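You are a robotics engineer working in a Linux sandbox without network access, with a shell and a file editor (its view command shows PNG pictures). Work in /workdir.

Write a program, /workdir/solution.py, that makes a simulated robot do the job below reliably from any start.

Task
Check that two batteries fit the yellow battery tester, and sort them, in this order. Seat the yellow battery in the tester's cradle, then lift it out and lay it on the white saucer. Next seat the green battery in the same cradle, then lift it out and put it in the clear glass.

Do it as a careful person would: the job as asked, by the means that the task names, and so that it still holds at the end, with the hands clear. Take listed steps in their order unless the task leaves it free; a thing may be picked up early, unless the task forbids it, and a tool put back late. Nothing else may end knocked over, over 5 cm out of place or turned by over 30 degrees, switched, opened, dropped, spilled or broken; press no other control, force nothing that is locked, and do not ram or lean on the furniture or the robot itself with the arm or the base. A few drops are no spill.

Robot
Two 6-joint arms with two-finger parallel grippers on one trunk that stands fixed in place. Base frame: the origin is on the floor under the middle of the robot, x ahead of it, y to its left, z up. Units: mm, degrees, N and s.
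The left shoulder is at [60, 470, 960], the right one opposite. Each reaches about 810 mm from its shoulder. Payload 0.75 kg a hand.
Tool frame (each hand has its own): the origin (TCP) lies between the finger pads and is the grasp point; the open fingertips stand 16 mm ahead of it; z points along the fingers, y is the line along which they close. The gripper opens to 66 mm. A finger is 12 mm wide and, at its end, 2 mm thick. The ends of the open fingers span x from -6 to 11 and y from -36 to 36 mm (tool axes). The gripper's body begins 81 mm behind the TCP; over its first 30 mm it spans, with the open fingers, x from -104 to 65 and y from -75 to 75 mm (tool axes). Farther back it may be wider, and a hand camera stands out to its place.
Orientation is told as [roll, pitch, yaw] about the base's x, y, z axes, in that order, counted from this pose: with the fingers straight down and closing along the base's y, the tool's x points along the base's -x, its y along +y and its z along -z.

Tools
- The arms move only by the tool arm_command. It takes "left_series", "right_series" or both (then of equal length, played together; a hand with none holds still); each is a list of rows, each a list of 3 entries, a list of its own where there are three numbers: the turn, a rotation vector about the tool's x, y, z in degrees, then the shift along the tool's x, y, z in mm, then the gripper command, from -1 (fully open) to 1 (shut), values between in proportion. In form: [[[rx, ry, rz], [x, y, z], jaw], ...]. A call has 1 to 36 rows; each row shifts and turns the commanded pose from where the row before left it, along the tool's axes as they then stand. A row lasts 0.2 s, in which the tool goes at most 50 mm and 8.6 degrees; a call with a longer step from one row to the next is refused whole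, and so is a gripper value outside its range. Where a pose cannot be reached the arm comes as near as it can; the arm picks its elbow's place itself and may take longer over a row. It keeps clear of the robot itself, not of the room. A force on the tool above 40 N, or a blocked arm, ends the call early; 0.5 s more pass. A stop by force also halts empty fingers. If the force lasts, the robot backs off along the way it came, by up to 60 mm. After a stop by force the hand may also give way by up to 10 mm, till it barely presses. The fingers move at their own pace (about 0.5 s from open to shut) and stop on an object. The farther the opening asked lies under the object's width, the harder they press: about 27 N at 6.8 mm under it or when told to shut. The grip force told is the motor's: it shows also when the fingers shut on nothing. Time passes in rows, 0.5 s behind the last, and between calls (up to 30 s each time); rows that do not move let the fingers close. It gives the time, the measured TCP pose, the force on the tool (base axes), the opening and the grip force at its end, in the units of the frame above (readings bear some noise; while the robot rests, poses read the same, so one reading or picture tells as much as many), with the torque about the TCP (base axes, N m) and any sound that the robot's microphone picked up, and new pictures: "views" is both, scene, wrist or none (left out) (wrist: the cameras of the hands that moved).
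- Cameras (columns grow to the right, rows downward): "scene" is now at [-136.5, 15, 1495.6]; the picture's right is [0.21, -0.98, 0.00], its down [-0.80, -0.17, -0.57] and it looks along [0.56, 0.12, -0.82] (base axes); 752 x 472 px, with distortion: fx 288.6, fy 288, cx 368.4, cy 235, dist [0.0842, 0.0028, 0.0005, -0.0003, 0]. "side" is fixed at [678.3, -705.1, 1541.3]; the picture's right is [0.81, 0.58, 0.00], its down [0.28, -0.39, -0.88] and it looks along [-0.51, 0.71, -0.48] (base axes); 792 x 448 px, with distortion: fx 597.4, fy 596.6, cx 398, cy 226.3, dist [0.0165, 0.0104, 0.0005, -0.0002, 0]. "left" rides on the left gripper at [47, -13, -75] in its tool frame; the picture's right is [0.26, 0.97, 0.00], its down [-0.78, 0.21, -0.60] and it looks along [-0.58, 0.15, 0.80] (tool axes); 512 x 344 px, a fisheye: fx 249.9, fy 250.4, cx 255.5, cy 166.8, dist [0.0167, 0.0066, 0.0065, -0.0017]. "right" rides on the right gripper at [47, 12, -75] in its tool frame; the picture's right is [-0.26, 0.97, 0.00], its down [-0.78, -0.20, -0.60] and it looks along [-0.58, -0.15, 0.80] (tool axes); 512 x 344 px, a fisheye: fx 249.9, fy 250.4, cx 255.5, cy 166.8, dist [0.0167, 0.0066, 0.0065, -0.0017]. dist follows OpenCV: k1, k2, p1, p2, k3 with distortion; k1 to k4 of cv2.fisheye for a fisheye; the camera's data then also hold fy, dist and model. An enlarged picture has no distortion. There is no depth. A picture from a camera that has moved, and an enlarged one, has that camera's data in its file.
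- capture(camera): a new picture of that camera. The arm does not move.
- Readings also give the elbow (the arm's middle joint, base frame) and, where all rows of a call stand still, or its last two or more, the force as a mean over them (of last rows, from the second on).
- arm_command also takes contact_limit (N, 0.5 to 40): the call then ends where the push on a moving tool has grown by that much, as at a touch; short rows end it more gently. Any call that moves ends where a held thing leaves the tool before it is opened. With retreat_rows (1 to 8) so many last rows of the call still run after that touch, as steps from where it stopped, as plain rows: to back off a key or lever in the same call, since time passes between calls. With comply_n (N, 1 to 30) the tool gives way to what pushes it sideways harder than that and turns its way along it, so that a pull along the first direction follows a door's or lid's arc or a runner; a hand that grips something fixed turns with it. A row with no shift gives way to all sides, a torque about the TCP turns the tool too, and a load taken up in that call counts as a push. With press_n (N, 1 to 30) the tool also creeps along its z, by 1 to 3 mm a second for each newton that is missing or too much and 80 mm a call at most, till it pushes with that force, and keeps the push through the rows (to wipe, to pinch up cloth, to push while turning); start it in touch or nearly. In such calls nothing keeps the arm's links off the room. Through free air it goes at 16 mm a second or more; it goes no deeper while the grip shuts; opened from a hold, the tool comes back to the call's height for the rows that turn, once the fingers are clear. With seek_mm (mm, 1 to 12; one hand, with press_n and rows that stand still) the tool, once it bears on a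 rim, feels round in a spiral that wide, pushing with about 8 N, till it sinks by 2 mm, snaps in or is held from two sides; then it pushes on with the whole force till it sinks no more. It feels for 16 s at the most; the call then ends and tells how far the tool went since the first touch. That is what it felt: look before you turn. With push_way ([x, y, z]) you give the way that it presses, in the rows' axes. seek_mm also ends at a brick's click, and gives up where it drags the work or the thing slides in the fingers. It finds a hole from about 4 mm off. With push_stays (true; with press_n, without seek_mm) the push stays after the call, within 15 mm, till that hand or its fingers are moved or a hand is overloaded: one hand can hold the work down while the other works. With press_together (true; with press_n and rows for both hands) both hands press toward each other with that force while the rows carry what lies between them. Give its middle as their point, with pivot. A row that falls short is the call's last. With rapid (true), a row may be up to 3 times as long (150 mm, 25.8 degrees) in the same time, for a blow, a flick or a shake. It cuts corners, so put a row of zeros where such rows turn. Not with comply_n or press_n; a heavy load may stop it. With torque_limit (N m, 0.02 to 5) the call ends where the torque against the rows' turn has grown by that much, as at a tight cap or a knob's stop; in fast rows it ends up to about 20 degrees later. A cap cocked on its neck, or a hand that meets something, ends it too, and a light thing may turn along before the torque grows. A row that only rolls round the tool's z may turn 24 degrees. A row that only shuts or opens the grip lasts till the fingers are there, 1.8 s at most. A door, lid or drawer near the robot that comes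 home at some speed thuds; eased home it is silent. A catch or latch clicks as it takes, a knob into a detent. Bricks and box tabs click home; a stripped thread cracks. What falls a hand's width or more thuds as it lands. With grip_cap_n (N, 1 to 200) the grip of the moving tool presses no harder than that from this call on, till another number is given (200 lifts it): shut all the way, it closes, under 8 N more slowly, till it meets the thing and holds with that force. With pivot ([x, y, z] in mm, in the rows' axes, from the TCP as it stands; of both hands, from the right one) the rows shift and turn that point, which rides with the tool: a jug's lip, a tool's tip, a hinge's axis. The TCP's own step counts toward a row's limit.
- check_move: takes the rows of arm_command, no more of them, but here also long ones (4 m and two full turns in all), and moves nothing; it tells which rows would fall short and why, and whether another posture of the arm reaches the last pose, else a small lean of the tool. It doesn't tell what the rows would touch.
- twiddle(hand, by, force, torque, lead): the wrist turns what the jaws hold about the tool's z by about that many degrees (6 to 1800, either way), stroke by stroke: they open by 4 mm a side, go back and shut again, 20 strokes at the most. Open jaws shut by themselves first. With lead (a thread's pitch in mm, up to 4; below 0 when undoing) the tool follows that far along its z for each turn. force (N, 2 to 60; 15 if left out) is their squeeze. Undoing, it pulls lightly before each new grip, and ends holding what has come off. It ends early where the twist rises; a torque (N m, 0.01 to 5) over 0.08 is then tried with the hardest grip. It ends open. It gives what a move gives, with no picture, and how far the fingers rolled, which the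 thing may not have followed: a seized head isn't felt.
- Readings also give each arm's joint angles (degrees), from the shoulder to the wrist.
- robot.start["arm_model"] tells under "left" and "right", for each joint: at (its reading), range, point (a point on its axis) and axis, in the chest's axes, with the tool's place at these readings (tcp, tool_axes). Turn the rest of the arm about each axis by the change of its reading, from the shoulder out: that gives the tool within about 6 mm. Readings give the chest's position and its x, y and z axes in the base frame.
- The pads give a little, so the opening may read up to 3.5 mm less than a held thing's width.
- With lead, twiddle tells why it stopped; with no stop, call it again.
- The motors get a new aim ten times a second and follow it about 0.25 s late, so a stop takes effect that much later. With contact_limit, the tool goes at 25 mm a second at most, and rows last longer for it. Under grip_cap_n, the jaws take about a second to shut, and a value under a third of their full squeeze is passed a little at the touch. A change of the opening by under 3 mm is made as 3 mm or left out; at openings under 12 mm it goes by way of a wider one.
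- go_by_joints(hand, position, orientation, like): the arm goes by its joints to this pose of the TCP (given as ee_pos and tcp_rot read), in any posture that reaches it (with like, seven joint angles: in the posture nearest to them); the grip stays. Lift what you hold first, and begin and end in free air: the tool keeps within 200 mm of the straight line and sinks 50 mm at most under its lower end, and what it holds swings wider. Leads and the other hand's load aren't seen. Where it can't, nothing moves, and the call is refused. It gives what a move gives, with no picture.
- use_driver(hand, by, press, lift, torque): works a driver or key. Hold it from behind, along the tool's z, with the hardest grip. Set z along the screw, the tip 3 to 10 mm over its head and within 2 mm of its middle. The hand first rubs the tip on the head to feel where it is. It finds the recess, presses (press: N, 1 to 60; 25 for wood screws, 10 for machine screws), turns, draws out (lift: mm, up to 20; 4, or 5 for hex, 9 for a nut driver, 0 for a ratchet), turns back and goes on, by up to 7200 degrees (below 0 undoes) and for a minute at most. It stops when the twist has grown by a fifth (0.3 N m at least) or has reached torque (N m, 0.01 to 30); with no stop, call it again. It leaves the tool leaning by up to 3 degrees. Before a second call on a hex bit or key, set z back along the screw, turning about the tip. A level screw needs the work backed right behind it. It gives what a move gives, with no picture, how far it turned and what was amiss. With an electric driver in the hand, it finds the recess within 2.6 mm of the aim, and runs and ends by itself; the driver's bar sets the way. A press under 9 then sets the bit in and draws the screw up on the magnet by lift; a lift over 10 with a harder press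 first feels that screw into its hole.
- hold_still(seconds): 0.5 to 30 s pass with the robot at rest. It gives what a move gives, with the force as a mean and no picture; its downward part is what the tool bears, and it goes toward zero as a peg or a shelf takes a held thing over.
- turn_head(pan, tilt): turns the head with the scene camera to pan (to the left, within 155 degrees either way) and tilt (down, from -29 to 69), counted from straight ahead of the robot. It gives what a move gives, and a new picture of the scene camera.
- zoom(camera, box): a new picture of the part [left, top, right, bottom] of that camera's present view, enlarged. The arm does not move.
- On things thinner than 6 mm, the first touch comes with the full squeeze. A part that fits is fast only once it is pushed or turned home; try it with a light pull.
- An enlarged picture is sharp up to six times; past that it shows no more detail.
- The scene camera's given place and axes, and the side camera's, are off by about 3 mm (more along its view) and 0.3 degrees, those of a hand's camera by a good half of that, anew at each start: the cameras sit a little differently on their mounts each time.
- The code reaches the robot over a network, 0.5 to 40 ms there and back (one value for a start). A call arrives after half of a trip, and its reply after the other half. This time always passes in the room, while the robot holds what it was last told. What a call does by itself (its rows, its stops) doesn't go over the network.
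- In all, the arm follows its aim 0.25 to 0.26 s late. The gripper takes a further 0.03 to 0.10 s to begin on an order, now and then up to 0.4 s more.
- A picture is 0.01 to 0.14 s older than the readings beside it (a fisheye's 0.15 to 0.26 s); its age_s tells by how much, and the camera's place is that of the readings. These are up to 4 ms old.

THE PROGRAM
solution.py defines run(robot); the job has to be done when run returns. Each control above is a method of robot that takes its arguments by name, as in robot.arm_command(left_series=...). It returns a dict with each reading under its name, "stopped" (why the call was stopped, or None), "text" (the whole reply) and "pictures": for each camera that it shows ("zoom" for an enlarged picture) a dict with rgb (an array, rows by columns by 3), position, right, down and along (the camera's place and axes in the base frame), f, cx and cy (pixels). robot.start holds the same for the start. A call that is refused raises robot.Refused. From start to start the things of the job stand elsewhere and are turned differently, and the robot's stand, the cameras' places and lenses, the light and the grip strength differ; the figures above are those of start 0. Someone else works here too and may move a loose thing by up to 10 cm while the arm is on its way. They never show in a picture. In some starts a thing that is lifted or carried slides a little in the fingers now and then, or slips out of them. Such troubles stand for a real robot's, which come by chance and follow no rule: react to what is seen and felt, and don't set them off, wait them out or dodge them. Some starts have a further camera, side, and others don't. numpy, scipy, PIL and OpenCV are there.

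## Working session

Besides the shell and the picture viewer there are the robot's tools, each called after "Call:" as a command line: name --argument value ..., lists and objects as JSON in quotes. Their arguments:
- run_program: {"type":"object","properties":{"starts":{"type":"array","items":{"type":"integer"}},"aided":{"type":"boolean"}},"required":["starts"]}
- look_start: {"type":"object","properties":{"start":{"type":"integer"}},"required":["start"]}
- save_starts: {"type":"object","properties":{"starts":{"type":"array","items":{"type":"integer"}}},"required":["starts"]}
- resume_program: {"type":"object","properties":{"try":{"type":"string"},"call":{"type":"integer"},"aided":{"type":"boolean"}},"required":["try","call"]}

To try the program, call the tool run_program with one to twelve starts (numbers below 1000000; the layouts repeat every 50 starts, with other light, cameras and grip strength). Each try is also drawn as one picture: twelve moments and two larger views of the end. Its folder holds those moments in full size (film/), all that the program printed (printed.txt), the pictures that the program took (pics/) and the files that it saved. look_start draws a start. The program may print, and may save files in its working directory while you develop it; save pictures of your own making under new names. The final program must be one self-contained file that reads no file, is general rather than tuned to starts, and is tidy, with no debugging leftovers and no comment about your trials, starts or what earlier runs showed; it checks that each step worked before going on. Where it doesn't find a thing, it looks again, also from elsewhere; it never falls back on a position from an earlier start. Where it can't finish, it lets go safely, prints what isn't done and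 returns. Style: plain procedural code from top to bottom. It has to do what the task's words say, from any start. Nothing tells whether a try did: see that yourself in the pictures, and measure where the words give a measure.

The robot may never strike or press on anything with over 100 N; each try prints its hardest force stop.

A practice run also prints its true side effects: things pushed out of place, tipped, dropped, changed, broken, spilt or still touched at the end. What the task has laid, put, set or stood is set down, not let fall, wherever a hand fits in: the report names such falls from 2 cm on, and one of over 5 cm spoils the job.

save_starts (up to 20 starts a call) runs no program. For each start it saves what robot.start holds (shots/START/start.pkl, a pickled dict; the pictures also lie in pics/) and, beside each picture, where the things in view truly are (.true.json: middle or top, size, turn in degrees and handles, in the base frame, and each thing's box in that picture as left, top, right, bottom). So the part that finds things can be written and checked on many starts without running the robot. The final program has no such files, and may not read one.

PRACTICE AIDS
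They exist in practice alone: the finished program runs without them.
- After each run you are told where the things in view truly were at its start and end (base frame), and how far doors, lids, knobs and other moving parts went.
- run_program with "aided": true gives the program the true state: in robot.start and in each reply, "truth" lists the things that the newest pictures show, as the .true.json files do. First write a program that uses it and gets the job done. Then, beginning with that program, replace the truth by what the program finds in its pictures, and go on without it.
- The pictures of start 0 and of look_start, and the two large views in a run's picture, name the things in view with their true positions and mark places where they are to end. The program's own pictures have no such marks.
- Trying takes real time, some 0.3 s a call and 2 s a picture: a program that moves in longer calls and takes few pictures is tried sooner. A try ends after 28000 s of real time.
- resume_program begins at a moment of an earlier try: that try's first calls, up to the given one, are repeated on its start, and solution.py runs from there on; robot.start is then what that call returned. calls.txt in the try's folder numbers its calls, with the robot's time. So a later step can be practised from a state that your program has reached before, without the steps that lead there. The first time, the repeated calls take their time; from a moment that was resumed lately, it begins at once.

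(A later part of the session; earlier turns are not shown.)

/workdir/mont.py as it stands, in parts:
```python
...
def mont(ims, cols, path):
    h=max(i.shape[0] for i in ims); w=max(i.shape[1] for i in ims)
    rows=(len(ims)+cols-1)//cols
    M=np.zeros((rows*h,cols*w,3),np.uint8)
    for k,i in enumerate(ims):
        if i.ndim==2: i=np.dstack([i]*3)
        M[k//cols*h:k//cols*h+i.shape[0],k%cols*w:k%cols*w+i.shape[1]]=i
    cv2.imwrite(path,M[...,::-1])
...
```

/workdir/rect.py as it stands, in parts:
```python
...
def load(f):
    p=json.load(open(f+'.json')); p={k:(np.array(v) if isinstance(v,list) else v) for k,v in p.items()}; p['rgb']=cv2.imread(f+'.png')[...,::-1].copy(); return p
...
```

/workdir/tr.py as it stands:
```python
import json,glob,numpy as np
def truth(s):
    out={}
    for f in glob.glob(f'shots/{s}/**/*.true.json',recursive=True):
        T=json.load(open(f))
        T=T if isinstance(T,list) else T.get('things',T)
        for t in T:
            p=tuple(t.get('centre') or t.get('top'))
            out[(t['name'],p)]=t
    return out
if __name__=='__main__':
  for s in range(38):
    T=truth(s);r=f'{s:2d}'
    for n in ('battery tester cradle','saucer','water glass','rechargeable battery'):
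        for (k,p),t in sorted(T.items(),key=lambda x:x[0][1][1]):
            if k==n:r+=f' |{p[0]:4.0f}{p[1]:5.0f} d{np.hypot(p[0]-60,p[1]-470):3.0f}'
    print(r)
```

```bash
cd /workdir && sed -n 420,1000p core.py
```

```text
def measure(world, picture, camera, name):
    """Correct the estimate by the thing's outline in this picture; False if the thing is not where it is expected."""
    expected = view_of(world, camera, name)
    size = len(world.covariance)
    slopes = np.zeros((6, size))
    for state in {camera, camera + " camera", name} & set(STATES):
        for index in range(size)[slot(state)]:
            slopes[:, index] = 100 * twist(inv(expected) @ view_of(world, camera, name, 0.01 * np.eye(size)[index]))
    eye = inv(expected)[:3, 3]
    depth_doubt, turn_doubt = {"tester": (0.003, 0.25), "fingers": (0.002, 0.2)}.get(name, (0.008, 0.8))
    spread = slopes @ world.covariance @ slopes.T + np.diag([0.25 ** 2] * 3 + [turn_doubt ** 2] * 3)
    spread[:3, :3] += np.outer(eye, eye) * depth_doubt ** 2
    gap = world.arms[camera].gap if camera in HANDS else 0
    colour = likeness(picture["rgb"], name, drawn_outline(picture, expected, name, gap)[3])
    colour[hidden_pixels(world, picture, camera, name)] = np.nan
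    change, left_over, share = fit_outline(picture, colour, expected, spread, name, gap)
    if share < 0.5 or change @ inv(spread) @ change > 40:
        return False
    gain = world.covariance @ slopes.T @ inv(spread)
    world.covariance -= gain @ (spread - left_over) @ gain.T
    correction = gain @ change
    for hand, arm in world.arms.items():
        arm.errors = arm.errors + correction[slot(hand)]
    for state in world.frames:
        world.frames[state] = frame_of(world, state, correction)
    return True


def enlarge(world, camera, points):
    """An enlarged picture of these points (given in the camera's frame), at most six times."""
    lens = world.lenses[camera]
    size = np.array(lens["rgb"].shape[1::-1])
    places = np.clip(pixels(lens, points), 0, size)
    half = np.clip(np.ptp(places, axis=0) / 2 + (20 if camera in HANDS else 4), size / 12, size / 2)
    middle = np.clip((places.min(axis=0) + places.max(axis=0)) / 2, half, size - half)
    box = [int(round(edge)) for edge in (*(middle - half), *(middle + half))]
    return world.robot.zoom(camera=camera, box=box)["pictures"]["zoom"]


def look(world, camera, *names):
    """Measure these things in one picture; tells for each whether it was seen where it is expected."""
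    gap = world.arms[camera].gap if camera in HANDS else 0
    views = [view_of(world, camera, name) for name in names]
    points = [apply(view, outline(name, inv(view)[:3, 3], gap)[0]) for name, view in zip(names, views)]
    picture = enlarge(world, camera, np.vstack(points))
    return [measure(world, picture, camera, name) for name in names]


# ---------------------------------------------------------------- finding things with the head camera

def face_counter(world, aside=0):
    way = np.r_[np.mean(SEARCH_AREA, axis=1), COUNTER] - world.lenses["scene"]["position"]
    pan, tilt = np.degrees([np.arctan2(way[1], way[0]), np.arctan2(-way[2], norm(way[:2]))])
    world.lenses["scene"] = world.robot.turn_head(pan=float(pan + aside), tilt=float(tilt))["pictures"]["scene"]
    assume(world, "scene camera", np.eye(4), (3, 3, 6, 0.35, 0.35, 0.35))


def likely_places(world, picture, name):
    """The poses on the counter at which the picture looks most like the thing, best first."""
    foot, level, turns = {"tester": (TESTER_HEIGHT, TESTER_HEIGHT, range(0, 360, 5)), "glass": (0, GLASS_HEIGHT, [0]),
                          "saucer": (0, SAUCER_HEIGHTS[-1], [0])}.get(name, (BATTERY_RADIUS, BATTERY_RADIUS, range(0, 180, 10)))
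    room = view_of(world, "scene", "room")
    colour = likeness(picture["rgb"], name, 0.9)
    colour[hidden_pixels(world, picture, "scene", name)] = 0
    if name == "yellow battery":
        middle, half = np.array(TESTER_PARTS[0][:2])
        body = pixels(picture, apply(view_of(world, "scene", "tester"), box_corners(middle - half - 1, middle + half + 1)))
        cv2.fillConvexPoly(colour, cv2.convexHull(body.astype(np.int32)), 0)
    x, y = np.meshgrid(np.arange(*SEARCH_AREA[0]), np.arange(*SEARCH_AREA[1]), indexing="ij")
    plane = np.c_[x.ravel(), y.ravel(), np.full(x.size, COUNTER + level)]
    from_above = sample(colour, pixels(picture, apply(room, plane)), 0).reshape(x.shape)
    scores = []
    for turn in turns:
        points, normals = (apply(pose(turn=(0, 0, turn)), part) for part in outline(name, np.array([1.0, 1, 2000])))
        radius = int(abs(points[:, :2]).max()) + 8
        kernel = np.zeros((2 * radius + 1, 2 * radius + 1), np.float32)
        for offset, weight in ((-1.8, 1), (2 if name == "tester" else 4, -1)):
            cells = np.round(points + offset * normals).astype(int) + radius
            np.add.at(kernel, (cells[:, 0], cells[:, 1]), weight / len(points))
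        scores.append(cv2.filter2D(from_above, -1, kernel, borderType=cv2.BORDER_CONSTANT))
    best, best_turn = np.max(scores, axis=0), np.argmax(scores, axis=0)
    places = []
    while len(places) < 3 and best.max() > 0.2:
        cell = np.unravel_index(best.argmax(), best.shape)
        places.append(pose((x[cell], y[cell], COUNTER + foot), (0, 0, turns[best_turn[cell]])))
        best[np.hypot(x - x[cell], y - y[cell]) < 15] = 0
    return places


def search(world, name):
    """Look for the thing on the whole counter."""
    (near, far), (right, left) = SEARCH_AREA
    area = box_corners((near, right, COUNTER), (far, left, COUNTER + GLASS_HEIGHT))
    picture = enlarge(world, "scene", apply(view_of(world, "scene", "room"), area))
    for place in likely_places(world, picture, name):
        turn_doubt = 0.01 if name in ("glass", "saucer") else 8
        assume(world, name, place, (8, 8, 0.2, 0.05, 0.05, turn_doubt))
        if look(world, "scene", name)[0]:
            return True
    world.frames.pop(name, None)
    return False


def locate(world, name):
    """Make sure where the thing is now; if it is not seen, clear the view and look again from other angles."""
    if name in world.frames and look(world, "scene", name)[0] or search(world, name):
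        return
    for aside in (0, 15, -15):
        stand_back(world, "left", 2 * aside)
        face_counter(world, aside)
        if "tester" in world.frames and name != "tester":
            look(world, "scene", "tester")
        if search(world, name):
            return
    raise RuntimeError(f"the {name} is not to be seen")


# ---------------------------------------------------------------- room for the hand

def distances(world, points, leave_out=()):
    """About how far each point is from the counter and the things on it."""
    nearest = points[:, 2] - COUNTER
    for name in {"tester", "saucer", "glass", *BATTERIES} & set(world.frames) - set(world.holder) - set(leave_out):
        local = apply(inv(world.frames[name]), points)
        radius = norm(local[:, :2], axis=1)
        if name == "tester":
            apart = np.min([np.c_[abs(local - middle)[:, :2] - half[:2], local[:, 2] - middle[2] - half[2]].max(axis=1)
                            for middle, half, *_ in TESTER_PARTS], axis=0)
        elif name == "saucer":
            apart = np.maximum(radius - SAUCER_RADII[-1], local[:, 2] - np.interp(radius, SAUCER_RADII, SAUCER_HEIGHTS))
        elif name == "glass":
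            apart = np.maximum(radius - GLASS_RIM - GLASS_WALL, local[:, 2] - GLASS_HEIGHT)
        else:
            apart = np.maximum(abs(local[:, 0]) - BATTERY_HALF, norm(local[:, 1:], axis=1) - BATTERY_RADIUS)
        nearest = np.minimum(nearest, apart)
    return nearest


def awkwardness(world, hand, target, points, leave_out):
    """A cost for a pose: too little room, reaching far over the counter, or a stretched arm."""
    arm = world.arms[hand]
    reach = norm(stretch(arm, target))
    if reach > FULL_REACH - 8:
        return np.inf
    placed = apply(target, points)
    wanted = np.clip((FINGER[0][0] - points[:, 2]) / 4, 0, 20)
    lack = max(0, (wanted - distances(world, placed, leave_out)).max())
    crowding = max(0, 130 - norm(placed[:, :2] - arm.shoulder[:2], axis=1).min())
    overreach = max(0, placed[:, 0].max() - world.frames["tester"][0, 3] - 170)
    return 2 * lack + 0.3 * lack ** 2 + crowding + 0.5 * overreach + 0.5 * max(0, reach - EASY_REACH)


def choose(world, hand, options, gap, leave_out=()):
    """The cheapest of the options (cost, tool pose) that the arm can take, as (cost, tool pose)."""
    arm, points = world.arms[hand], hand_points(gap)
    rated = sorted(((cost + awkwardness(world, hand, target, points, leave_out), target) for cost, target in options),
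                   key=lambda option: option[0])
    best = np.inf, None
    for cost, target in rated:
        if cost >= best[0]:
            break
        joints = posture(arm, target)
        cost += 0.02 * abs(joints[5] - arm.joints[5])
        if abs(joints[5]) < 165 and 15 < joints[4] < 120 and abs(joints[3]) < 100 and cost < best[0]:
            best = cost, target
    return best


# ---------------------------------------------------------------- moving

def play(world, hand, aims, gap=None):
    """Send the motors through these joint aims and wait for the arm to rest."""
    arm = world.arms[hand]
    arm.asked_gap = arm.asked_gap if gap is None else gap
    jaw = float(np.clip(1 - arm.asked_gap / 33, -1, 1))
    steps = [arm.aim]
    for aim in aims:
        step = twist(inv(forward(arm, steps[-1])) @ forward(arm, aim))
        steps += list(np.linspace(steps[-1], aim, 2 + int(max(norm(step[:3]) / 40, norm(step[3:]) / 7.5)))[1:])
    steps += [steps[-1]] * 3
    for first in range(0, len(steps) - 1, 36):
        part = steps[first:first + 37]
        moves = [twist(inv(forward(arm, before)) @ forward(arm, after)) for before, after in zip(part, part[1:])]
        reply = world.robot.arm_command(**{hand + "_series": [[move[3:].tolist(), move[:3].tolist(), jaw] for move in moves]})
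        joints = inverse(arm, read_pose(reply, hand), np.array(reply[hand + "_joint angles"])[JOINTS])
        doubt(world, hand, 0.025 * np.sqrt(abs(joints - arm.joints)))
        arm.aim, arm.joints, arm.gap = part[-1], joints, reply[hand + "_finger_gap"]
        trouble = reply["stopped"] or ("out of reach" if "out of reach" in reply["text"] else None)
        if trouble:
            arm.aim = joints
        for name in [name for name in world.holder if world.holder[name] == hand and arm.gap < 7]:
            del world.holder[name], world.frames[name]
            trouble = f"the {name} slipped out of the fingers"
        if trouble:
            raise RuntimeError(trouble)


def follow(world, hand, path):
    """Move through these true joint angles, aiming each motor past them by the lag that its friction makes."""
    arm = world.arms[hand]
    before, reached, run, aims = arm.joints, arm.joints, np.zeros(6), []
    for joints in path:
        step = joints - arm.errors - reached
        step[(abs(step) < LEAST_STEP) & (step * run <= 0)] = 0
        run = np.where(run * step < 0, step, run + step)
        reached = reached + step
        aims.append(reached + arm.sag + np.sign(run) * FRICTION)
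    play(world, hand, aims)
    lag = arm.aim - arm.joints
    moved = np.sign(run) * (run + arm.joints - reached) > 0.1
    arm.sag = np.where(moved, lag - np.sign(run) * FRICTION, np.clip(arm.sag, lag - FRICTION, lag + FRICTION))


def miss_of(world, hand, target):
    return apply(target, GRIP_POINT) - apply(tool_pose(world, hand), GRIP_POINT)


def go_straight(world, hand, target, pace=5.0, stiff=True):
    """Go to a nearby pose in a straight line, by about so many millimetres a row."""
    arm, here = world.arms[hand], tool_pose(world, hand)
    way, path = twist(inv(here) @ target), [arm.joints + arm.errors]
    count = 1 + int(max(norm(way[:3]) / pace, norm(way[3:]) / 4))
    for share in np.arange(1, count + 1) / count:
        path.append(inverse(arm, here @ pose(share * way[:3], share * way[3:]), path[-1], stiff))
    follow(world, hand, path[1:])


def line_up(world, hand, target, tolerance):
    """Shift sideways until the fingertips are over their place in the target."""
    for _ in range(4):
        miss = miss_of(world, hand, target)
        if norm(miss[:2]) < tolerance:
            break
        go_straight(world, hand, raised(target, -miss[2]), pace=2)


def hovering(world, hand, target, height):
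    """The pose from which the hand comes down so far to the target with a stiff elbow."""
    arm = world.arms[hand]
    return forward(arm, inverse(arm, raised(target, height), posture(arm, target), stiff=True))


def rise(world, hand, height, stiff=True):
    go_straight(world, hand, raised(tool_pose(world, hand), height), 6, stiff)


def travel(world, hand, target):
    """Go up, across and down to a pose in free air, no higher than the things on the way make it necessary."""
    arm, here = world.arms[hand], tool_pose(world, hand)
    points = np.vstack([hand_points(arm.gap)] + [apply(world.frames[name], battery_points())
                                                 for name in world.holder if world.holder[name] == hand])
    heights = [apply(end, GRIP_POINT)[2] for end in (here, target)]
    wanted = min([22] + [distances(world, apply(end, points)).min() - 2 for end in (here, target)])
    best = -np.inf, None, None
    for level in min(heights) + np.arange(0, 161, 20):
        ends = [raised(end, max(0, level - height)) for end, height in zip((here, target), heights)]
        first, last = inverse(arm, ends[0], arm.joints), posture(arm, ends[1])
        count = 2 + int(max(norm(target[:3, 3] - here[:3, 3]) / 16, abs(last - first).max() / 5))
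        path = []
        for share in np.interp(np.arange(count + 3), (0, 2, count, count + 2), (0, 1, count - 1, count)) / count:
            joints = first + share * (last - first)
            between = forward(arm, joints)
            path.append(inverse(arm, raised(between, max(0, level - apply(between, GRIP_POINT)[2])), joints))
        room = min(distances(world, apply(forward(arm, joints), points)).min() for joints in path)
        if room > best[0] + 1:
            best = room, ends[0], path
        if room >= max(wanted, 15):
            break
    _, above, path = best
    if norm(miss_of(world, hand, above)) > 5:
        go_straight(world, hand, above, 14, stiff=False)
    follow(world, hand, path)
    if norm(miss_of(world, hand, target)) > 10:
        go_straight(world, hand, target, 12, stiff=False)


def stand_back(world, hand, aside=0):
    """Take the hand up and to its own side, clear of the things and of the head camera's view."""
    arm = world.arms[hand]
    inward = 25 + aside if hand == "left" else 10
    heading = -np.sign(arm.shoulder[1]) * inward
    target = pose(arm.shoulder, (0, 0, heading)) @ pose((280, 0, 170)) @ FINGERS_DOWN
    if norm(miss_of(world, hand, target)) > 80 or aside:
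        travel(world, hand, target)


# ---------------------------------------------------------------- taking a battery

def grasp_options(battery, tip_drop, wanted_pitch):
    """Tool poses that hold the battery across its axis with the lowest fingertip so far under its middle."""
    axis = battery[:3, 0]
    heading = np.degrees(np.arctan2(axis[1], axis[0]))
    tips = np.vstack([solid[:4] for solid in finger_solids(2 * BATTERY_RADIUS, FINGER[:2])])
    options = []
    for flip, pitch, roll in product((0, 180), range(-40, 41, 5), (0, -7, 7, -15, 15) if tip_drop > 3 else [0]):
        along = pose(turn=(0, 0, heading + flip))
        target = along @ pose(turn=(roll, 0, 0)) @ pose(turn=(0, pitch, 0)) @ FINGERS_DOWN
        # A leaning hand that is to lower the battery end first takes it near the other end.
        off_middle = np.sign(pitch) * 15 * np.sign(axis @ along[:3, 0]) if wanted_pitch else 0
        turned = apply(target, tips)
        lowest = np.r_[turned.mean(axis=0)[:2], turned[:, 2].min()]
        sideways = along[:3, 1] * tip_drop * np.tan(np.radians(roll))
        target[:3, 3] = battery[:3, 3] + off_middle * axis + sideways - (0, 0, tip_drop) - lowest
        options.append((0.6 * abs(abs(pitch) - wanted_pitch) + 1.2 * abs(roll), target))
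    return options


def in_cradle(world, name):
    local = inv(world.frames["tester"]) @ world.frames[name]
    return np.all(abs(local[:3, 3] - (0, 0, BATTERY_RADIUS)) < (4.5, 5, 2)) and abs(local[1, 0]) > np.cos(np.radians(9))


def measure_held(world, hand, name, *others):
    """See how the battery sits in the fingers, and the other things with it."""
    doubt(world, name, (1, 0.1, 0.3, 0, 1, 0.3))
    seen = look(world, hand, name, *others)
    if not seen[0]:
        doubt(world, name, (5, 0.3, 2, 0, 12, 1))
        seen[0] = look(world, hand, name)[0]
    return seen


def pick(world, hand, name, wanted_pitch=0):
    arm = world.arms[hand]
    seated = in_cradle(world, name)
    if seated:
        along = (inv(world.frames["tester"]) @ world.frames[name])[1, 3]
        world.frames[name] = world.frames["tester"] @ pose((0, along, BATTERY_RADIUS), (0, 0, 90))
    guide, gap, floor = ("tester", CRADLE_GAP, RAIL_HEIGHT) if seated else (name, APPROACH_GAP, 2)
    _, target = choose(world, hand, grasp_options(world.frames[name], BATTERY_RADIUS - floor, wanted_pitch), gap, [name])
    if target is None:
        raise RuntimeError(f"the {name} is out of reach")
    grasp = inv(world.frames[guide]) @ target
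    play(world, hand, [], gap)
    travel(world, hand, hovering(world, hand, target, 40))
    if not look(world, hand, "fingers", guide)[1]:
        raise RuntimeError(f"the {guide} is no longer where it was seen")
    go_straight(world, hand, raised(world.frames[guide] @ grasp, 12))
    if not look(world, hand, "fingers", guide)[1]:
        raise RuntimeError(f"the {guide} is no longer where it was seen")
    line_up(world, hand, world.frames[guide] @ grasp, 0.9 if seated else 1.5)
    go_straight(world, hand, raised(world.frames[guide] @ grasp, -3 if seated else 0), pace=2.5)
    play(world, hand, [arm.aim] * 2, 0)
    doubt(world, "tester", NUDGE)
    if not 9 < arm.gap < 17:
        raise RuntimeError(f"the fingers did not close on the {name}")
    held = inv(tool_pose(world, hand)) @ world.frames[name]
    axis = unit(held[:3, 0] * (1, 0, 1))
    held[:3, :3], held[1, 3] = np.c_[axis, (0, 1, 0), np.cross(axis, (0, 1, 0))], 0
    world.holder[name] = hand
    assume(world, name, held, (1, 0.3, 0.7, 0.01, 2, 1))
    rise(world, hand, 38)
    measure_held(world, hand, name)


# ---------------------------------------------------------------- putting a battery down

def let_go(world, hand, name, gap=RELEASE_GAP):
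    """Open the fingers a little, and expect the battery to lie level under them."""
    lying = tool_pose(world, hand) @ world.frames[name]
    del world.holder[name]
    heading = np.degrees(np.arctan2(lying[1, 0], lying[0, 0]))
    assume(world, name, pose(lying[:3, 3], (0, 0, heading)), (2, 2, 2, 0.01, 3, 3))
    play(world, hand, [world.arms[hand].aim] * 3, gap)


def cradle_pose(world, name, flip, roll, height):
    """The tool's pose that holds the battery along the cradle, its underside so high over the floor."""
    held = world.frames[name]
    upright = 0 if held[2, 2] < 0 else 180
    lying = pose((0, 0, BATTERY_RADIUS + height), (0, 0, flip)) @ pose(turn=(upright + roll, 0, 0))
    return world.frames["tester"] @ lying @ inv(held)


def seat(world, hand, name):
    ways = list(product((90, -90), (0, -7, 7, -14, 14)))
    options = [(1.5 * abs(roll), cradle_pose(world, name, flip, roll, 3)) for flip, roll in ways]
    _, target = choose(world, hand, options, CRADLE_GAP)
    if target is None:
        raise RuntimeError("the cradle is out of reach")
    flip, roll = next(way for way, option in zip(ways, options) if option[1] is target)
    travel(world, hand, hovering(world, hand, target, 30))
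    if not measure_held(world, hand, name, "tester")[1]:
        raise RuntimeError("the tester is no longer where it was seen")
    go_straight(world, hand, cradle_pose(world, name, flip, roll, 13))
    measure_held(world, hand, name, "tester")
    tips = apply(inv(world.frames["tester"]) @ cradle_pose(world, name, flip, roll, 0), hand_points(RELEASE_GAP))
    target = cradle_pose(world, name, flip, roll, max(0.5, RAIL_HEIGHT + 1.2 - tips[:, 2].min()))
    line_up(world, hand, target, 1.1)
    go_straight(world, hand, target, pace=2)
    if norm(miss_of(world, hand, target)) > 3:
        raise RuntimeError(f"the {name} does not go down into the cradle")
    let_go(world, hand, name, CRADLE_GAP)
    doubt(world, "tester", NUDGE)
    rise(world, hand, 35)
    import copy
    keep = copy.deepcopy((world.frames, world.covariance, world.arms))
    look(world, hand, "tester", name)
    look(world, "scene", "tester", name)
    world.frames, world.covariance, world.arms = keep
    if True:
        assume(world, name, world.frames["tester"] @ pose((0, 0, 6.9), (0, 0, 90)), (1, 1, .2, .01, .1, 2))


def laying_options(world, hand, name, spot, spread):
    """Tool poses that lay the held battery on a level place at the spot, or up to the spread short of it."""
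    held = world.frames[name]
    outward = unit((spot - world.arms[hand].shoulder) * (1, 1, 0))
    lowest = np.vstack([apply(held, battery_points()), *finger_solids(RELEASE_GAP + 2, FINGER[:2])])
    options = []
    for heading, lean, short in product(range(0, 360, 10), range(0, 56, 5), (0, spread / 2, spread)):
        target = pose(turn=lean * np.cross(outward, (0, 0, 1))) @ pose(turn=(0, 0, heading)) @ FINGERS_DOWN
        middle = (target @ held)[:3, 3]
        drop = middle[2] - apply(target, lowest)[:, 2].min() + 1
        target[:3, 3] = spot - short * outward + (0, 0, drop) - middle
        options.append((2 * (drop - BATTERY_RADIUS) + 0.3 * lean + 0.02 * short ** 2, target))
    return options


def lay_on_saucer(world, hand, name):
    well = apply(world.frames["saucer"], (0, 0, SAUCER_HEIGHTS[0]))
    _, target = choose(world, hand, laying_options(world, hand, name, well, 22), RELEASE_GAP)
    if target is None:
        raise RuntimeError("the saucer is out of reach")
    placing = inv(world.frames["saucer"]) @ target
    travel(world, hand, hovering(world, hand, target, 35))
    if not measure_held(world, hand, name, "saucer")[1]:
        raise RuntimeError("the saucer is no longer where it was seen")
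    go_straight(world, hand, raised(world.frames["saucer"] @ placing, 10))
    go_straight(world, hand, world.frames["saucer"] @ placing, pace=2)
    let_go(world, hand, name, RELEASE_GAP + 2)
    rise(world, hand, 35)


def glass_options(world, name):
    """Tool poses that hold the battery as low in the glass as the fingers go without touching it."""
    held = world.frames[name]
    battery = apply(held, battery_points())
    points = np.vstack([battery, hand_points(RELEASE_GAP)])
    inside = GLASS_RIM - GLASS_WALL / 2 - 2.5
    radii = (0, GLASS_FLOOR_RADIUS - 2.5, inside, inside + 1, inside + 16, inside + 30)
    floors = (GLASS_FLOOR + 1, GLASS_FLOOR + 1, GLASS_HEIGHT, GLASS_HEIGHT + 3, GLASS_HEIGHT + 10, 0)
    options = []
    for pitch in range(-35, 36, 5):
        trials = []
        for offset in range(-20, 21):
            target = pose(turn=(0, pitch, 0)) @ FINGERS_DOWN
            target[:3, 3] = (offset, 0, 0) - apply(target, GRIP_POINT)
            placed = apply(target, points)
            target = raised(target, (np.interp(norm(placed[:, :2], axis=1), radii, floors) - placed[:, 2]).max())
            heights = apply(target, battery)[:, 2]
            trials.append((heights.min() + heights.mean() - 2 * GLASS_FLOOR + 0.1 * abs(pitch), target))
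        cost, target = min(trials, key=lambda trial: trial[0])
        options += [(cost, world.frames["glass"] @ pose(turn=(0, 0, heading)) @ target) for heading in range(0, 360, 15)]
    return options


def put_in_glass(world, hand, name):
    _, target = choose(world, hand, glass_options(world, name), RELEASE_GAP, ["glass"])
    if target is None:
        raise RuntimeError("the glass is out of reach")
    placing = inv(world.frames["glass"]) @ target
    depth = GLASS_HEIGHT - apply(placing @ world.frames[name], battery_points())[:, 2].min()
    travel(world, hand, raised(target, depth + 20))
    for height in (depth + 4, 15, 0):
        if not measure_held(world, hand, name, "glass")[1]:
            raise RuntimeError("the glass is no longer where it was seen")
        line_up(world, hand, world.frames["glass"] @ placing, 1.2 + height / 30)
        go_straight(world, hand, raised(world.frames["glass"] @ placing, height), 4, stiff=not height)
    look(world, hand, "glass")
    look(world, "scene", "glass")
    let_go(world, hand, name)
    rise(world, hand, 15)
    rise(world, hand, 45, False)
    look(world, hand, "glass")
    look(world, "scene", "glass")


def run(robot):
    world = new_world(robot)
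    face_counter(world)
    for name in ("tester", "saucer", "glass", *BATTERIES):
        locate(world, name)
    stand_back(world, "right")
    look(world, "left", "fingers")
    for heading, height in ((-45, 150), (-100, 120)):
        travel(world, "left", world.frames["tester"] @ pose((30, -20, height), (0, 0, heading)) @ FINGERS_DOWN)
        look(world, "left", "fingers", "tester")
    for name in BATTERIES:
        locate(world, name)
        pick(world, "left", name)
        seat(world, "left", name)
        pick(world, "left", name, 35 if name == "green battery" else 0)
        (put_in_glass if name == "green battery" else lay_on_saucer)(world, "left", name)
    stand_back(world, "left")
```

```bash
cd /workdir && cat dev.py && cat ed.py ov.py lg.py sh.sh && ls && python tr.py
```

```text
# ---- dev harness
import pickle, copy, traceback
np.set_printoptions(precision=1, suppress=True, linewidth=200)
_L=[]; _last={}
def _wrap(fn):
    f=globals()[fn]
    def g(world,*a,**k):
        print('>>',fn,[x for x in a if isinstance(x,(str,int,float))],'call',_last.get('n'))
        if fn=='let_go':
            b=tool_pose(world,a[0])@world.frames[a[1]]; print('   RELEASE mid',b[:3,3],'low %.1f'%apply(b,battery_points())[:,2].min(),'axis',np.round(b[:3,0]*100),'toolz',np.round(tool_pose(world,a[0])[:3,2]*100))
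        return f(world,*a,**k)
    globals()[fn]=g
for _f in ('pick','seat','lay_on_saucer','put_in_glass','locate','search','stand_back','let_go','travel'): _wrap(_f)
_fit=fit_outline
def fit_outline(picture,colour,expected,spread,name,gap):
    o=_fit(picture,colour,expected,spread,name,gap); _last['fit']=(o,expected,spread,gap); return o
_measure=measure
def measure(world,picture,camera,name,*a,**k):
    snap=copy.deepcopy({k:v for k,v in vars(world).items() if k not in('robot','lenses','empty')})
    ok=_measure(world,picture,camera,name,*a,**k); o,e,sp,gap=_last['fit']
    print(f'  M{len(_L)} {camera} {name} {"ok" if ok else "FAIL"} share {o[2]:.2f} chi {o[0]@inv(sp)@o[0]:.0f} d',o[0],'at',world.frames[name][:3,3] if name in world.frames else '', 'err',world.arms[camera].errors if camera in HANDS else '')
    _L.append(dict(picture=picture,camera=camera,name=name,ok=ok,expected=e,spread=sp,gap=gap,view=e@pose(o[0][:3],o[0][3:]),world=snap,lenses=dict(world.lenses)))
    return ok
_gs=go_straight
def go_straight(world,hand,target,*a,**k):
    o=_gs(world,hand,target,*a,**k); print('  go',apply(target,GRIP_POINT),'miss',miss_of(world,hand,target),'tilt',twist(inv(target)@tool_pose(world,hand))[3:],'F %.0f'%norm(_last['r'][hand+'_wrist_force']),'c%d'%_last['n']); return o
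_follow=follow
def follow(world,hand,path):
    a=world.arms[hand];b=a.joints.copy();_follow(world,hand,path)
    print('    J want',np.array2string(path[-1]-a.errors-b,precision=2),'off',np.array2string(a.joints-path[-1]+a.errors,precision=2),'lag',np.array2string(a.aim-a.joints,precision=2),'el %.0f'%a.joints[2],'gap',a.gap)
_play=play
def play(world,hand,aims,gap=None):
    _play(world,hand,aims,gap)
    if gap is not None: print('  gap',gap,'->',world.arms[hand].gap,'F',_last['r'][hand+'_finger_force'])
_choose=choose
def choose(world,hand,*a,**k):
    o=_choose(world,hand,*a,**k); print('  choose',hand,'%.1f'%o[0],None if o[1] is None else (np.round(o[1][:3,2]*100),posture(world.arms[hand],o[1]))); return o
class _R:
    def __init__(s,r): s._r=r; s.start=r.start; s.Refused=r.Refused; _last['n']=0
    def __getattr__(s,n):
        def f(**k):
            r=getattr(s._r,n)(**k); _last['n']+=1
            if n=='arm_command':
                _last['r']=r
                x=[l for l in r['text'].split('\n') if not l.startswith(('left_','right_','left joints','right joints','clock','chest','head'))]
                if x or r['stopped']: print('  !! call',_last['n'],r['clock'],r['stopped'],x,r['left_ee_pos'],r['left_finger_gap'],r['left_wrist_force'])
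            return r
        return f
_run=run
def run(robot):
    import io,contextlib
    buf=io.StringIO()
    try:
        with contextlib.redirect_stdout(buf):
            try: _run(_R(robot))
            except Exception: print(traceback.format_exc())
    finally:
        pickle.dump(_L,open('log.pkl','wb')); open('log.txt','w').write(buf.getvalue())
        print('\n'.join(l[:160] for l in buf.getvalue().split('\n') if not l.startswith((' ','>>')))[-600:])
class Ed:
    def __init__(s,f): s.f=f; s.s=open(f).read()
    def sub(s,a,b,new):
        i=s.s.index(a); j=s.s.index(b,i) if b else len(s.s)
        s.s=s.s[:i]+new+s.s[j:]
    def rep(s,a,b):
        assert a in s.s,a
        s.s=s.s.replace(a,b)
    def save(s): open(s.f,'w').write(s.s)
import sys,pickle,functools
from core import *
from mont import mont
@functools.cache
def LL(r): return pickle.load(open(f'runs/{r}/log.pkl','rb'))
ims=[]
size=int(sys.argv[2])
for a in sys.argv[3:]:
    if '_' in a: r=a; continue
    e=LL(r)[int(a)];im=e['picture']['rgb'].copy()
    U=drawn_outline(e['picture'],e['view'],e['name'],e['gap'])[1]
    for u in U[::2]:cv2.circle(im,tuple(np.round(u).astype(int)),1,(0,0,255) if e['ok'] else (255,0,0),-1)
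    if im.shape[1]>512:
        x=int(np.clip(U[:,0].mean()-256,0,im.shape[1]-512));im=im[:,x:x+512].copy()
    im=cv2.resize(im,None,fx=size/512,fy=size/512,interpolation=cv2.INTER_AREA)
    cv2.putText(im,r[9:]+':'+a,(5,20),0,.6,(255,255,255),2);ims.append(im)
mont(ims,int(sys.argv[1]),'v/a.png')
import pickle,time,sys
from core import *
import core
np.set_printoptions(precision=2,suppress=True,linewidth=200)
def W(run,i):
    L=pickle.load(open(run+'/log.pkl','rb')); e=L[i]
    w=SimpleNamespace(**e['world']); w.lenses=e['lenses']; w.robot=None
    return w,e
#!/bin/bash
# sh.sh RUN N : last N lines of the log
grep -v "fingers ok" runs/$1/log.txt | sed '/^Traceback/,$d' | sed 's/ err .*//; s/  */ /g' | grep -v "${3:-^ J }" | tail -n $2 | cut -c1-200
an1.py
an2.py
an3.py
an4.py
an5.py
ba.py
carve.py
core.py
core_v1.py
dev.py
ed.py
exp1.py
exp2.py
exp3.py
fing.py
fits.pkl
held.py
lg.py
lib0.py
m.py
mont.py
ov.py
pics
rect.py
runs
sh.sh
shots
solution.py
start0
summ.py
t1.py
t2.py
t3.py
t4.py
tr.py
v
vis0.py
 0 | 352  150 d433 | 412  -39 d619 | 331  260 d343 | 232  -56 d553 | 272  142 d391
 1 | 352  200 d398 | 423   34 d567 | 257  322 d246 | 262   15 d498 | 369  308 d349
 2 | 352  150 d433 | 319 -141 d664 | 406  290 d390 | 243    9 d496 | 241  183 d339
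 3 | 352  150 d433 | 410  -90 d660 | 332  335 d304 | 259   34 d479 | 252  135 d386
 4 | 352  200 d398 | 295  -62 d582 | 319  375 d276 | 236  226 d301 | 293  266 d310
 5 | 352  200 d398 | 404  -67 d638 | 385  349 d347 | 420   82 d529 | 254  341 d233
 6 | 402  150 d468 | 406 -123 d687 | 491  314 d458 | 349   71 d493 | 321  349 d288
 7 | 352  150 d433 | 371 -110 d658 | 278  344 d252 | 226  105 d401 | 424  251 d425
 8 | 352  200 d398 | 409   15 d573 | 366  314 d343 | 233  211 d311 | 294  224 d340
 9 | 352  100 d471 | 435 -126 d704 | 439  233 d447 | 227   25 d475 | 250  169 d356
10 | 352  200 d398 | 403  -84 d652 | 254  352 d227 | 244  238 d296 | 375  319 d349
11 | 402  100 d504 | 464  -95 d695 | 406  229 d422 | 350   60 d502 | 298  161 d390
12 | 352  200 d398 | 332  -31 d570 | 397  367 d352 | 238   91 d419 | 291  203 d353
13 | 352  150 d433 | 365  -52 d605 | 383  303 d364 | 247   66 d445 | 309  331 d285
14 | 352  200 d398 | 271  -62 d572 | 386  408 d332 | 397  114 d490 | 384  316 d359
15 | 352  150 d433 | 309 -115 d636 | 427  293 d407 | 296  119 d423 | 313  266 d325
16 | 402  100 d504 | 445  -49 d646 | 362  288 d353 | 289  -59 d576 | 287  122 d415
17 | 352  200 d398 | 422  -83 d661 | 422  319 d392 | 333   81 d475 | 235  370 d202
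18 | 402  150 d468 | 439  -77 d665 | 444  317 d413 | 304  193 d369 | 270  270 d290
19 | 402  200 d436 | 427  -55 d641 | 480  384 d429 | 289  102 d433 | 300  270 d312
20 | 352  200 d398 | 400  -78 d645 | 385  352 d346 | 302  124 d422 | 270  335 d250
21 | 402  100 d504 | 361 -182 d718 | 446  248 d445 | 362   -8 d565 | 317  165 d399
22 | 352  150 d433 | 277 -146 d653 | 344  275 d345 | 298   43 d489 | 282  365 d246
23 | 352  150 d433 | 292 -132 d645 | 446  339 d408 | 250   43 d467 | 329  377 d285
24 | 352  200 d398 | 370  -80 d631 | 441  351 d399 | 271  158 d377 | 260  369 d224
25 | 352  150 d433 | 428   -1 d598 | 439  260 d433 | 293   32 d496 | 319  256 d336
26 | 402  150 d468 | 459    6 d612 | 352  339 d320 | 297   55 d478 | 434  321 d403
27 | 402  100 d504 | 396 -195 d745 | 483  256 d474 | 281   74 d453 | 293  198 d358
28 | 352  200 d398 | 358  -73 d619 | 358  353 d320 | 281  141 d396 | 254  302 d257
29 | 402  200 d436 | 386  -84 d643 | 393  311 d369 | 321  131 d428 | 313  293 d309
30 | 402  150 d468 | 489  -44 d670 | 418  306 d394 | 313  -41 d570 | 325  237 d353
31 | 352  100 d471 | 358 -166 d702 | 408  257 d408 | 266   40 d477 | 285  309 d277
32 | 352  150 d433 | 370 -107 d655 | 408  340 d371 | 223   96 d408 | 227  268 d262
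33 | 352  100 d471 | 343 -174 d703 | 309  218 d354 | 416   -3 d592 | 239   73 d435
34 | 402  100 d504 | 326 -133 d659 | 425  275 d414 | 383   14 d559 | 314  110 d441
35 | 352  150 d433 | 290 -118 d631 | 297  334 d273 | 229   81 d424 | 327  249 d347
36 | 352  150 d433 | 400 -110 d672 | 399  327 d368 | 307   15 d518 | 306  247 d332
37 | 402  150 d468 | 462 -122 d716 | 453  252 d449 | 324  179 d393 | 345  253 d358
```

View /workdir/start0/pics/000_scene.png

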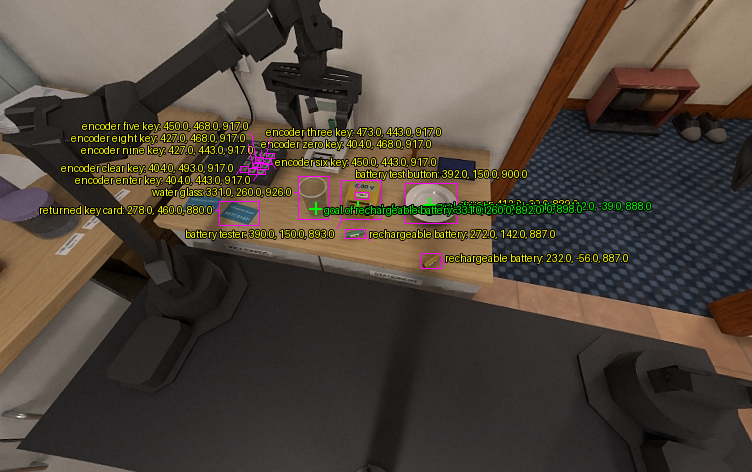

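```bash
cd /workdir && cat mont.py exp3.py t4.py && python - <<'E'
import pickle,numpy as np
np.set_printoptions(precision=1,suppress=True)
for s in (3,5,7,8):
    L=pickle.load(open(f'runs/013_start{s}/log.pkl','rb'))
    for i,e in enumerate(L):
        t=e['truth']
        print(s,i,e['camera'],e['tag'],None if t is None else (t[:3,3],round(np.degrees(np.arctan2(t[1,0],t[0,0])))),e['picture']['rgb'].shape)
E
```

```text
import pickle, numpy as np, cv2, sys
def mont(ims, cols, path):
    h=max(i.shape[0] for i in ims); w=max(i.shape[1] for i in ims)
    rows=(len(ims)+cols-1)//cols
    M=np.zeros((rows*h,cols*w,3),np.uint8)
    for k,i in enumerate(ims):
        if i.ndim==2: i=np.dstack([i]*3)
        M[k//cols*h:k//cols*h+i.shape[0],k%cols*w:k%cols*w+i.shape[1]]=i
    cv2.imwrite(path,M[...,::-1])
if __name__=='__main__':
    S=[pickle.load(open(f'shots/{s}/start.pkl','rb')) for s in range(38)]
    mont([s['pictures']['scene']['rgb'] for s in S[:6]],2,'v/scene_a.png')
    mont([s['pictures']['left']['rgb'] for s in S[:12]],3,'v/left_a.png')
    mont([s['pictures']['side']['rgb'] for s in S[:6]],2,'v/side_a.png')
    for s in S: print({k:(p['rgb'].shape,p['f'],p['model']) for k,p in s['pictures'].items()}, np.round(s['pictures']['side']['position']))

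import pickle,copy
def measure_held(*a): return [True,True]
def run(robot):
    global look
    world = new_world(robot); D=[]; name='yellow battery'
    rng=np.random.default_rng(int(robot.start['pictures']['scene']['rgb'].sum()))
    face_counter(world)
    for n in ("tester", "saucer", "glass", *BATTERIES): locate(world, n)
    look(world, "left", "fingers")
    for heading, height in ((-45, 150), (-100, 120)):
        travel(world, "left", world.frames["tester"] @ pose((30, -20, height), (0, 0, heading)) @ FINGERS_DOWN)
        look(world, "left", "fingers", "tester")
    def shot(cam,tag,tr):
        doubt(world,'tester',NUDGE)
        v=view_of(world,cam,'tester'); pic=enlarge(world,cam,apply(v,outline('tester',inv(v)[:3,3])[0])); ok=measure(world,pic,cam,'tester')
        D.append(dict(picture=pic,camera=cam,tag=tag,truth=tr,ok=ok,world=copy.deepcopy({k:v for k,v in vars(world).items() if k not in('robot','lenses')}),lenses=dict(world.lenses)))
    stand_back(world,'left'); shot('scene','empty',None)
    try:
      for x,y,h,yaw,tilt in [(0,0,35,0,4),(1,7,9,0,0),(5,-3,35,10,0),(23,5,6,0,0),(0,0,9,50,0),(68,-8,6,70,0),(-6,2,35,-5,-5)]:
        pick(world,'left',name)
        T=min((cradle_pose(world,name,f,0,0) for f in (90,-90)),key=lambda t:abs(posture(world.arms['left'],t)[5]))
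        c=world.frames['tester']@pose((0,0,7))
        T=c@pose((x,y,h),(0,0,yaw))@pose(turn=(tilt,0,0))@inv(c)@T
        travel(world,'left',hovering(world,'left',T,20)); go_straight(world,'left',T)
        let_go(world,'left',name,27); rise(world,'left',42-h); robot.hold_still(seconds=1.5)
        shot('left','hover',None); shot('scene','hover',None)
        stand_back(world,'left')
        tr=robot.capture(camera='scene')['truth']
        cr=[t for t in tr if t['name']=='battery tester cradle'][0]
        g=world.frames['green battery'][:3,3]
        b=max((t for t in tr if 'recharg' in t['name']),key=lambda t:norm(np.array(t['centre'])-g))
        loc=inv(pose(cr['top'],(0,0,cr['yaw'])))@pose(b['centre'],(0,0,b['yaw']))
        D[-1]['truth']=D[-2]['truth']=loc
        shot('scene','clear',loc)
        print((x,y,h,yaw),np.round(twist(loc))[[0,1,2,5]],b.get('tilt'))
        assume(world,name,world.frames['tester']@loc,(.1,.1,.1,.01,.01,.1))
        if 'L' not in dir(): L=look
        look=lambda w,c,*n:L(w,c,*[k if k!=name else 'fingers' for k in n])
    except Exception as ex: print(repr(ex))
    pickle.dump(D,open('log.pkl','wb'))
from lg import *
from mont import mont
import glob
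def feat(rgb,scale,kind):
    red, green, blue = cv2.split(np.log(cv2.GaussianBlur(rgb.astype(np.float32), (0, 0), max(.7,.25*scale)) + 5))
    def top(im,mm):
        k=int(mm*scale)|1
        return cv2.morphologyEx(im,cv2.MORPH_TOPHAT,np.ones((k,k),np.uint8))
    if kind=='glass': return np.clip((top(blue,7)-.03)/.2,0,1)*np.clip(1.5 - abs(blue - red + 0.1) / 0.3, 0, 1)* np.clip((red - np.log(45)) / 0.6, 0, 1)
    yellow=(green-blue>.9)&(red-green<.55)
    return np.clip((red-np.median(red[yellow])+.4)/.4,0,1.1)
ims=[]
for r,i,k in [('011_start6',2,'glass'),('011_start9',4,'glass'),('011_start2',23,'y'),('011_start2',25,'y'),('011_start2',0,'y'),('007_start0',25,'y'),('007_start0',27,'y'),('011_start2',9,'y')]:
    w,e=W('runs/'+r,i)
    _,U,_,sc=drawn_outline(e['picture'],e['view'],e['name'],e['gap'])
    im=(feat(e['picture']['rgb'],sc,k)*230).astype(np.uint8)
    x=int(np.clip(U[:,0].mean()-256,0,im.shape[1]-512))
    ims.append(cv2.resize(im[:,x:x+512],None,fx=.75,fy=.75,interpolation=cv2.INTER_AREA))
mont(ims,4,'v/a.png')
3 0 scene empty None (472, 752, 3)
3 1 left hover (array([ 2., -3.,  7.]), -90) (512, 512, 3)
3 2 scene hover (array([ 2., -3.,  7.]), -90) (472, 752, 3)
3 3 scene clear (array([ 2., -3.,  7.]), -90) (472, 752, 3)
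3 4 left hover (array([-2.,  6., 11.]), -89) (512, 512, 3)
3 5 scene hover (array([-2.,  6., 11.]), -89) (472, 752, 3)
3 6 scene clear (array([-2.,  6., 11.]), -89) (472, 752, 3)
3 7 left hover (array([-3.,  2.,  7.]), -90) (512, 512, 3)
3 8 scene hover (array([-3.,  2.,  7.]), -90) (472, 752, 3)
3 9 scene clear (array([-3.,  2.,  7.]), -90) (472, 752, 3)
3 10 left hover (array([21.,  6.,  7.]), -91) (512, 512, 3)
3 11 scene hover (array([21.,  6.,  7.]), -91) (472, 752, 3)
3 12 scene clear (array([21.,  6.,  7.]), -91) (472, 752, 3)
3 13 left hover (array([-13. ,   1.3,  12. ]), -55) (512, 512, 3)
3 14 scene hover (array([-13. ,   1.3,  12. ]), -55) (472, 752, 3)
3 15 scene clear (array([-13. ,   1.3,  12. ]), -55) (472, 752, 3)
3 16 left hover (array([68.5, -9. ,  9. ]), -19) (512, 512, 3)
3 17 scene hover (array([68.5, -9. ,  9. ]), -19) (472, 752, 3)
3 18 scene clear (array([68.5, -9. ,  9. ]), -19) (472, 752, 3)
3 19 left hover (array([24.4, -5.3,  7. ]), 93) (512, 512, 3)
3 20 scene hover (array([24.4, -5.3,  7. ]), 93) (472, 752, 3)
3 21 scene clear (array([24.4, -5.3,  7. ]), 93) (472, 752, 3)
5 0 scene empty None (472, 752, 3)
5 1 left hover (array([2., 3., 7.]), 90) (512, 512, 3)
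5 2 scene hover (array([2., 3., 7.]), 90) (472, 752, 3)
5 3 scene clear (array([2., 3., 7.]), 90) (472, 752, 3)
5 4 left hover (array([-1.,  5., 11.]), 86) (512, 512, 3)
5 5 scene hover (array([-1.,  5., 11.]), 86) (472, 752, 3)
5 6 scene clear (array([-1.,  5., 11.]), 86) (472, 752, 3)
5 7 left hover (array([ -91., -125., -891.]), -89) (512, 512, 3)
5 8 scene hover (array([ -91., -125., -891.]), -89) (472, 752, 3)
5 9 scene clear (array([ -91., -125., -891.]), -89) (472, 752, 3)
7 0 scene empty None (472, 752, 3)
7 1 left hover (array([2., 0., 7.]), -90) (512, 512, 3)
7 2 scene hover (array([2., 0., 7.]), -90) (472, 752, 3)
7 3 scene clear (array([2., 0., 7.]), -90) (472, 752, 3)
7 4 left hover (array([-3.,  5., 11.]), -91) (512, 512, 3)
7 5 scene hover (array([-3.,  5., 11.]), -91) (472, 752, 3)
7 6 scene clear (array([-3.,  5., 11.]), -91) (472, 752, 3)
7 7 left hover (array([ 3., -2.,  7.]), -90) (512, 512, 3)
7 8 scene hover (array([ 3., -2.,  7.]), -90) (472, 752, 3)
7 9 scene clear (array([ 3., -2.,  7.]), -90) (472, 752, 3)
7 10 left hover (array([21.1,  4.6,  7. ]), -90) (512, 512, 3)
7 11 scene hover (array([21.1,  4.6,  7. ]), -90) (472, 752, 3)
7 12 scene clear (array([21.1,  4.6,  7. ]), -90) (472, 752, 3)
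7 13 left hover (array([-2., -1., 12.]), -39) (512, 512, 3)
7 14 scene hover (array([-2., -1., 12.]), -39) (472, 752, 3)
7 15 scene clear (array([-2., -1., 12.]), -39) (472, 752, 3)
7 16 left hover (array([70., -7.,  9.]), -20) (512, 512, 3)
7 17 scene hover (array([70., -7.,  9.]), -20) (472, 752, 3)
7 18 scene clear (array([70., -7.,  9.]), -20) (472, 752, 3)
7 19 left hover (array([2., 1., 7.]), 90) (512, 512, 3)
7 20 scene hover (array([2., 1., 7.]), 90) (472, 752, 3)
7 21 scene clear (array([2., 1., 7.]), 90) (472, 752, 3)
8 0 scene empty None (472, 752, 3)
8 1 left hover (array([1., 1., 7.]), 90) (512, 512, 3)
8 2 scene hover (array([1., 1., 7.]), 90) (472, 752, 3)
8 3 scene clear (array([1., 1., 7.]), 90) (472, 752, 3)
8 4 left hover (array([ 2.,  5., 11.]), -90) (512, 512, 3)
8 5 scene hover (array([ 2.,  5., 11.]), -90) (472, 752, 3)
8 6 scene clear (array([ 2.,  5., 11.]), -90) (472, 752, 3)
8 7 left hover (array([3., 0., 7.]), -90) (512, 512, 3)
8 8 scene hover (array([3., 0., 7.]), -90) (472, 752, 3)
8 9 scene clear (array([3., 0., 7.]), -90) (472, 752, 3)
8 10 left hover (array([24.,  3.,  7.]), 86) (512, 512, 3)
8 11 scene hover (array([24.,  3.,  7.]), 86) (472, 752, 3)
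8 12 scene clear (array([24.,  3.,  7.]), 86) (472, 752, 3)
8 13 left hover (array([-5.8, -3.3, 12. ]), -37) (512, 512, 3)
8 14 scene hover (array([-5.8, -3.3, 12. ]), -37) (472, 752, 3)
8 15 scene clear (array([-5.8, -3.3, 12. ]), -37) (472, 752, 3)
8 16 left hover (array([68.5, -7.4,  9. ]), -20) (512, 512, 3)
8 17 scene hover (array([68.5, -7.4,  9. ]), -20) (472, 752, 3)
8 18 scene clear (array([68.5, -7.4,  9. ]), -20) (472, 752, 3)
8 19 left hover (array([ 7.4, -7.6, 12. ]), 8) (512, 512, 3)
8 20 scene hover (array([ 7.4, -7.6, 12. ]), 8) (472, 752, 3)
8 21 scene clear (array([ 7.4, -7.6, 12. ]), 8) (472, 752, 3)
```

```bash
cd /workdir && cat > t5.py <<'E'
from lg import *
from mont import mont
ims=[];ims2=[]
for s in (3,7,8):
    L=pickle.load(open(f'runs/013_start{s}/log.pkl','rb'))
    for i in (0,2,3,6,12,15):
        im=L[i]['picture']['rgb']
        ims.append(im[86:386,226:526])
    for i in (1,4,10,13):
        ims2.append(cv2.resize(L[i]['picture']['rgb'],None,fx=.8,fy=.8,interpolation=cv2.INTER_AREA))
mont(ims,6,'v/a.png');mont(ims2,4,'v/b.png')
E
python t5.py
```

```text
(no output)
```

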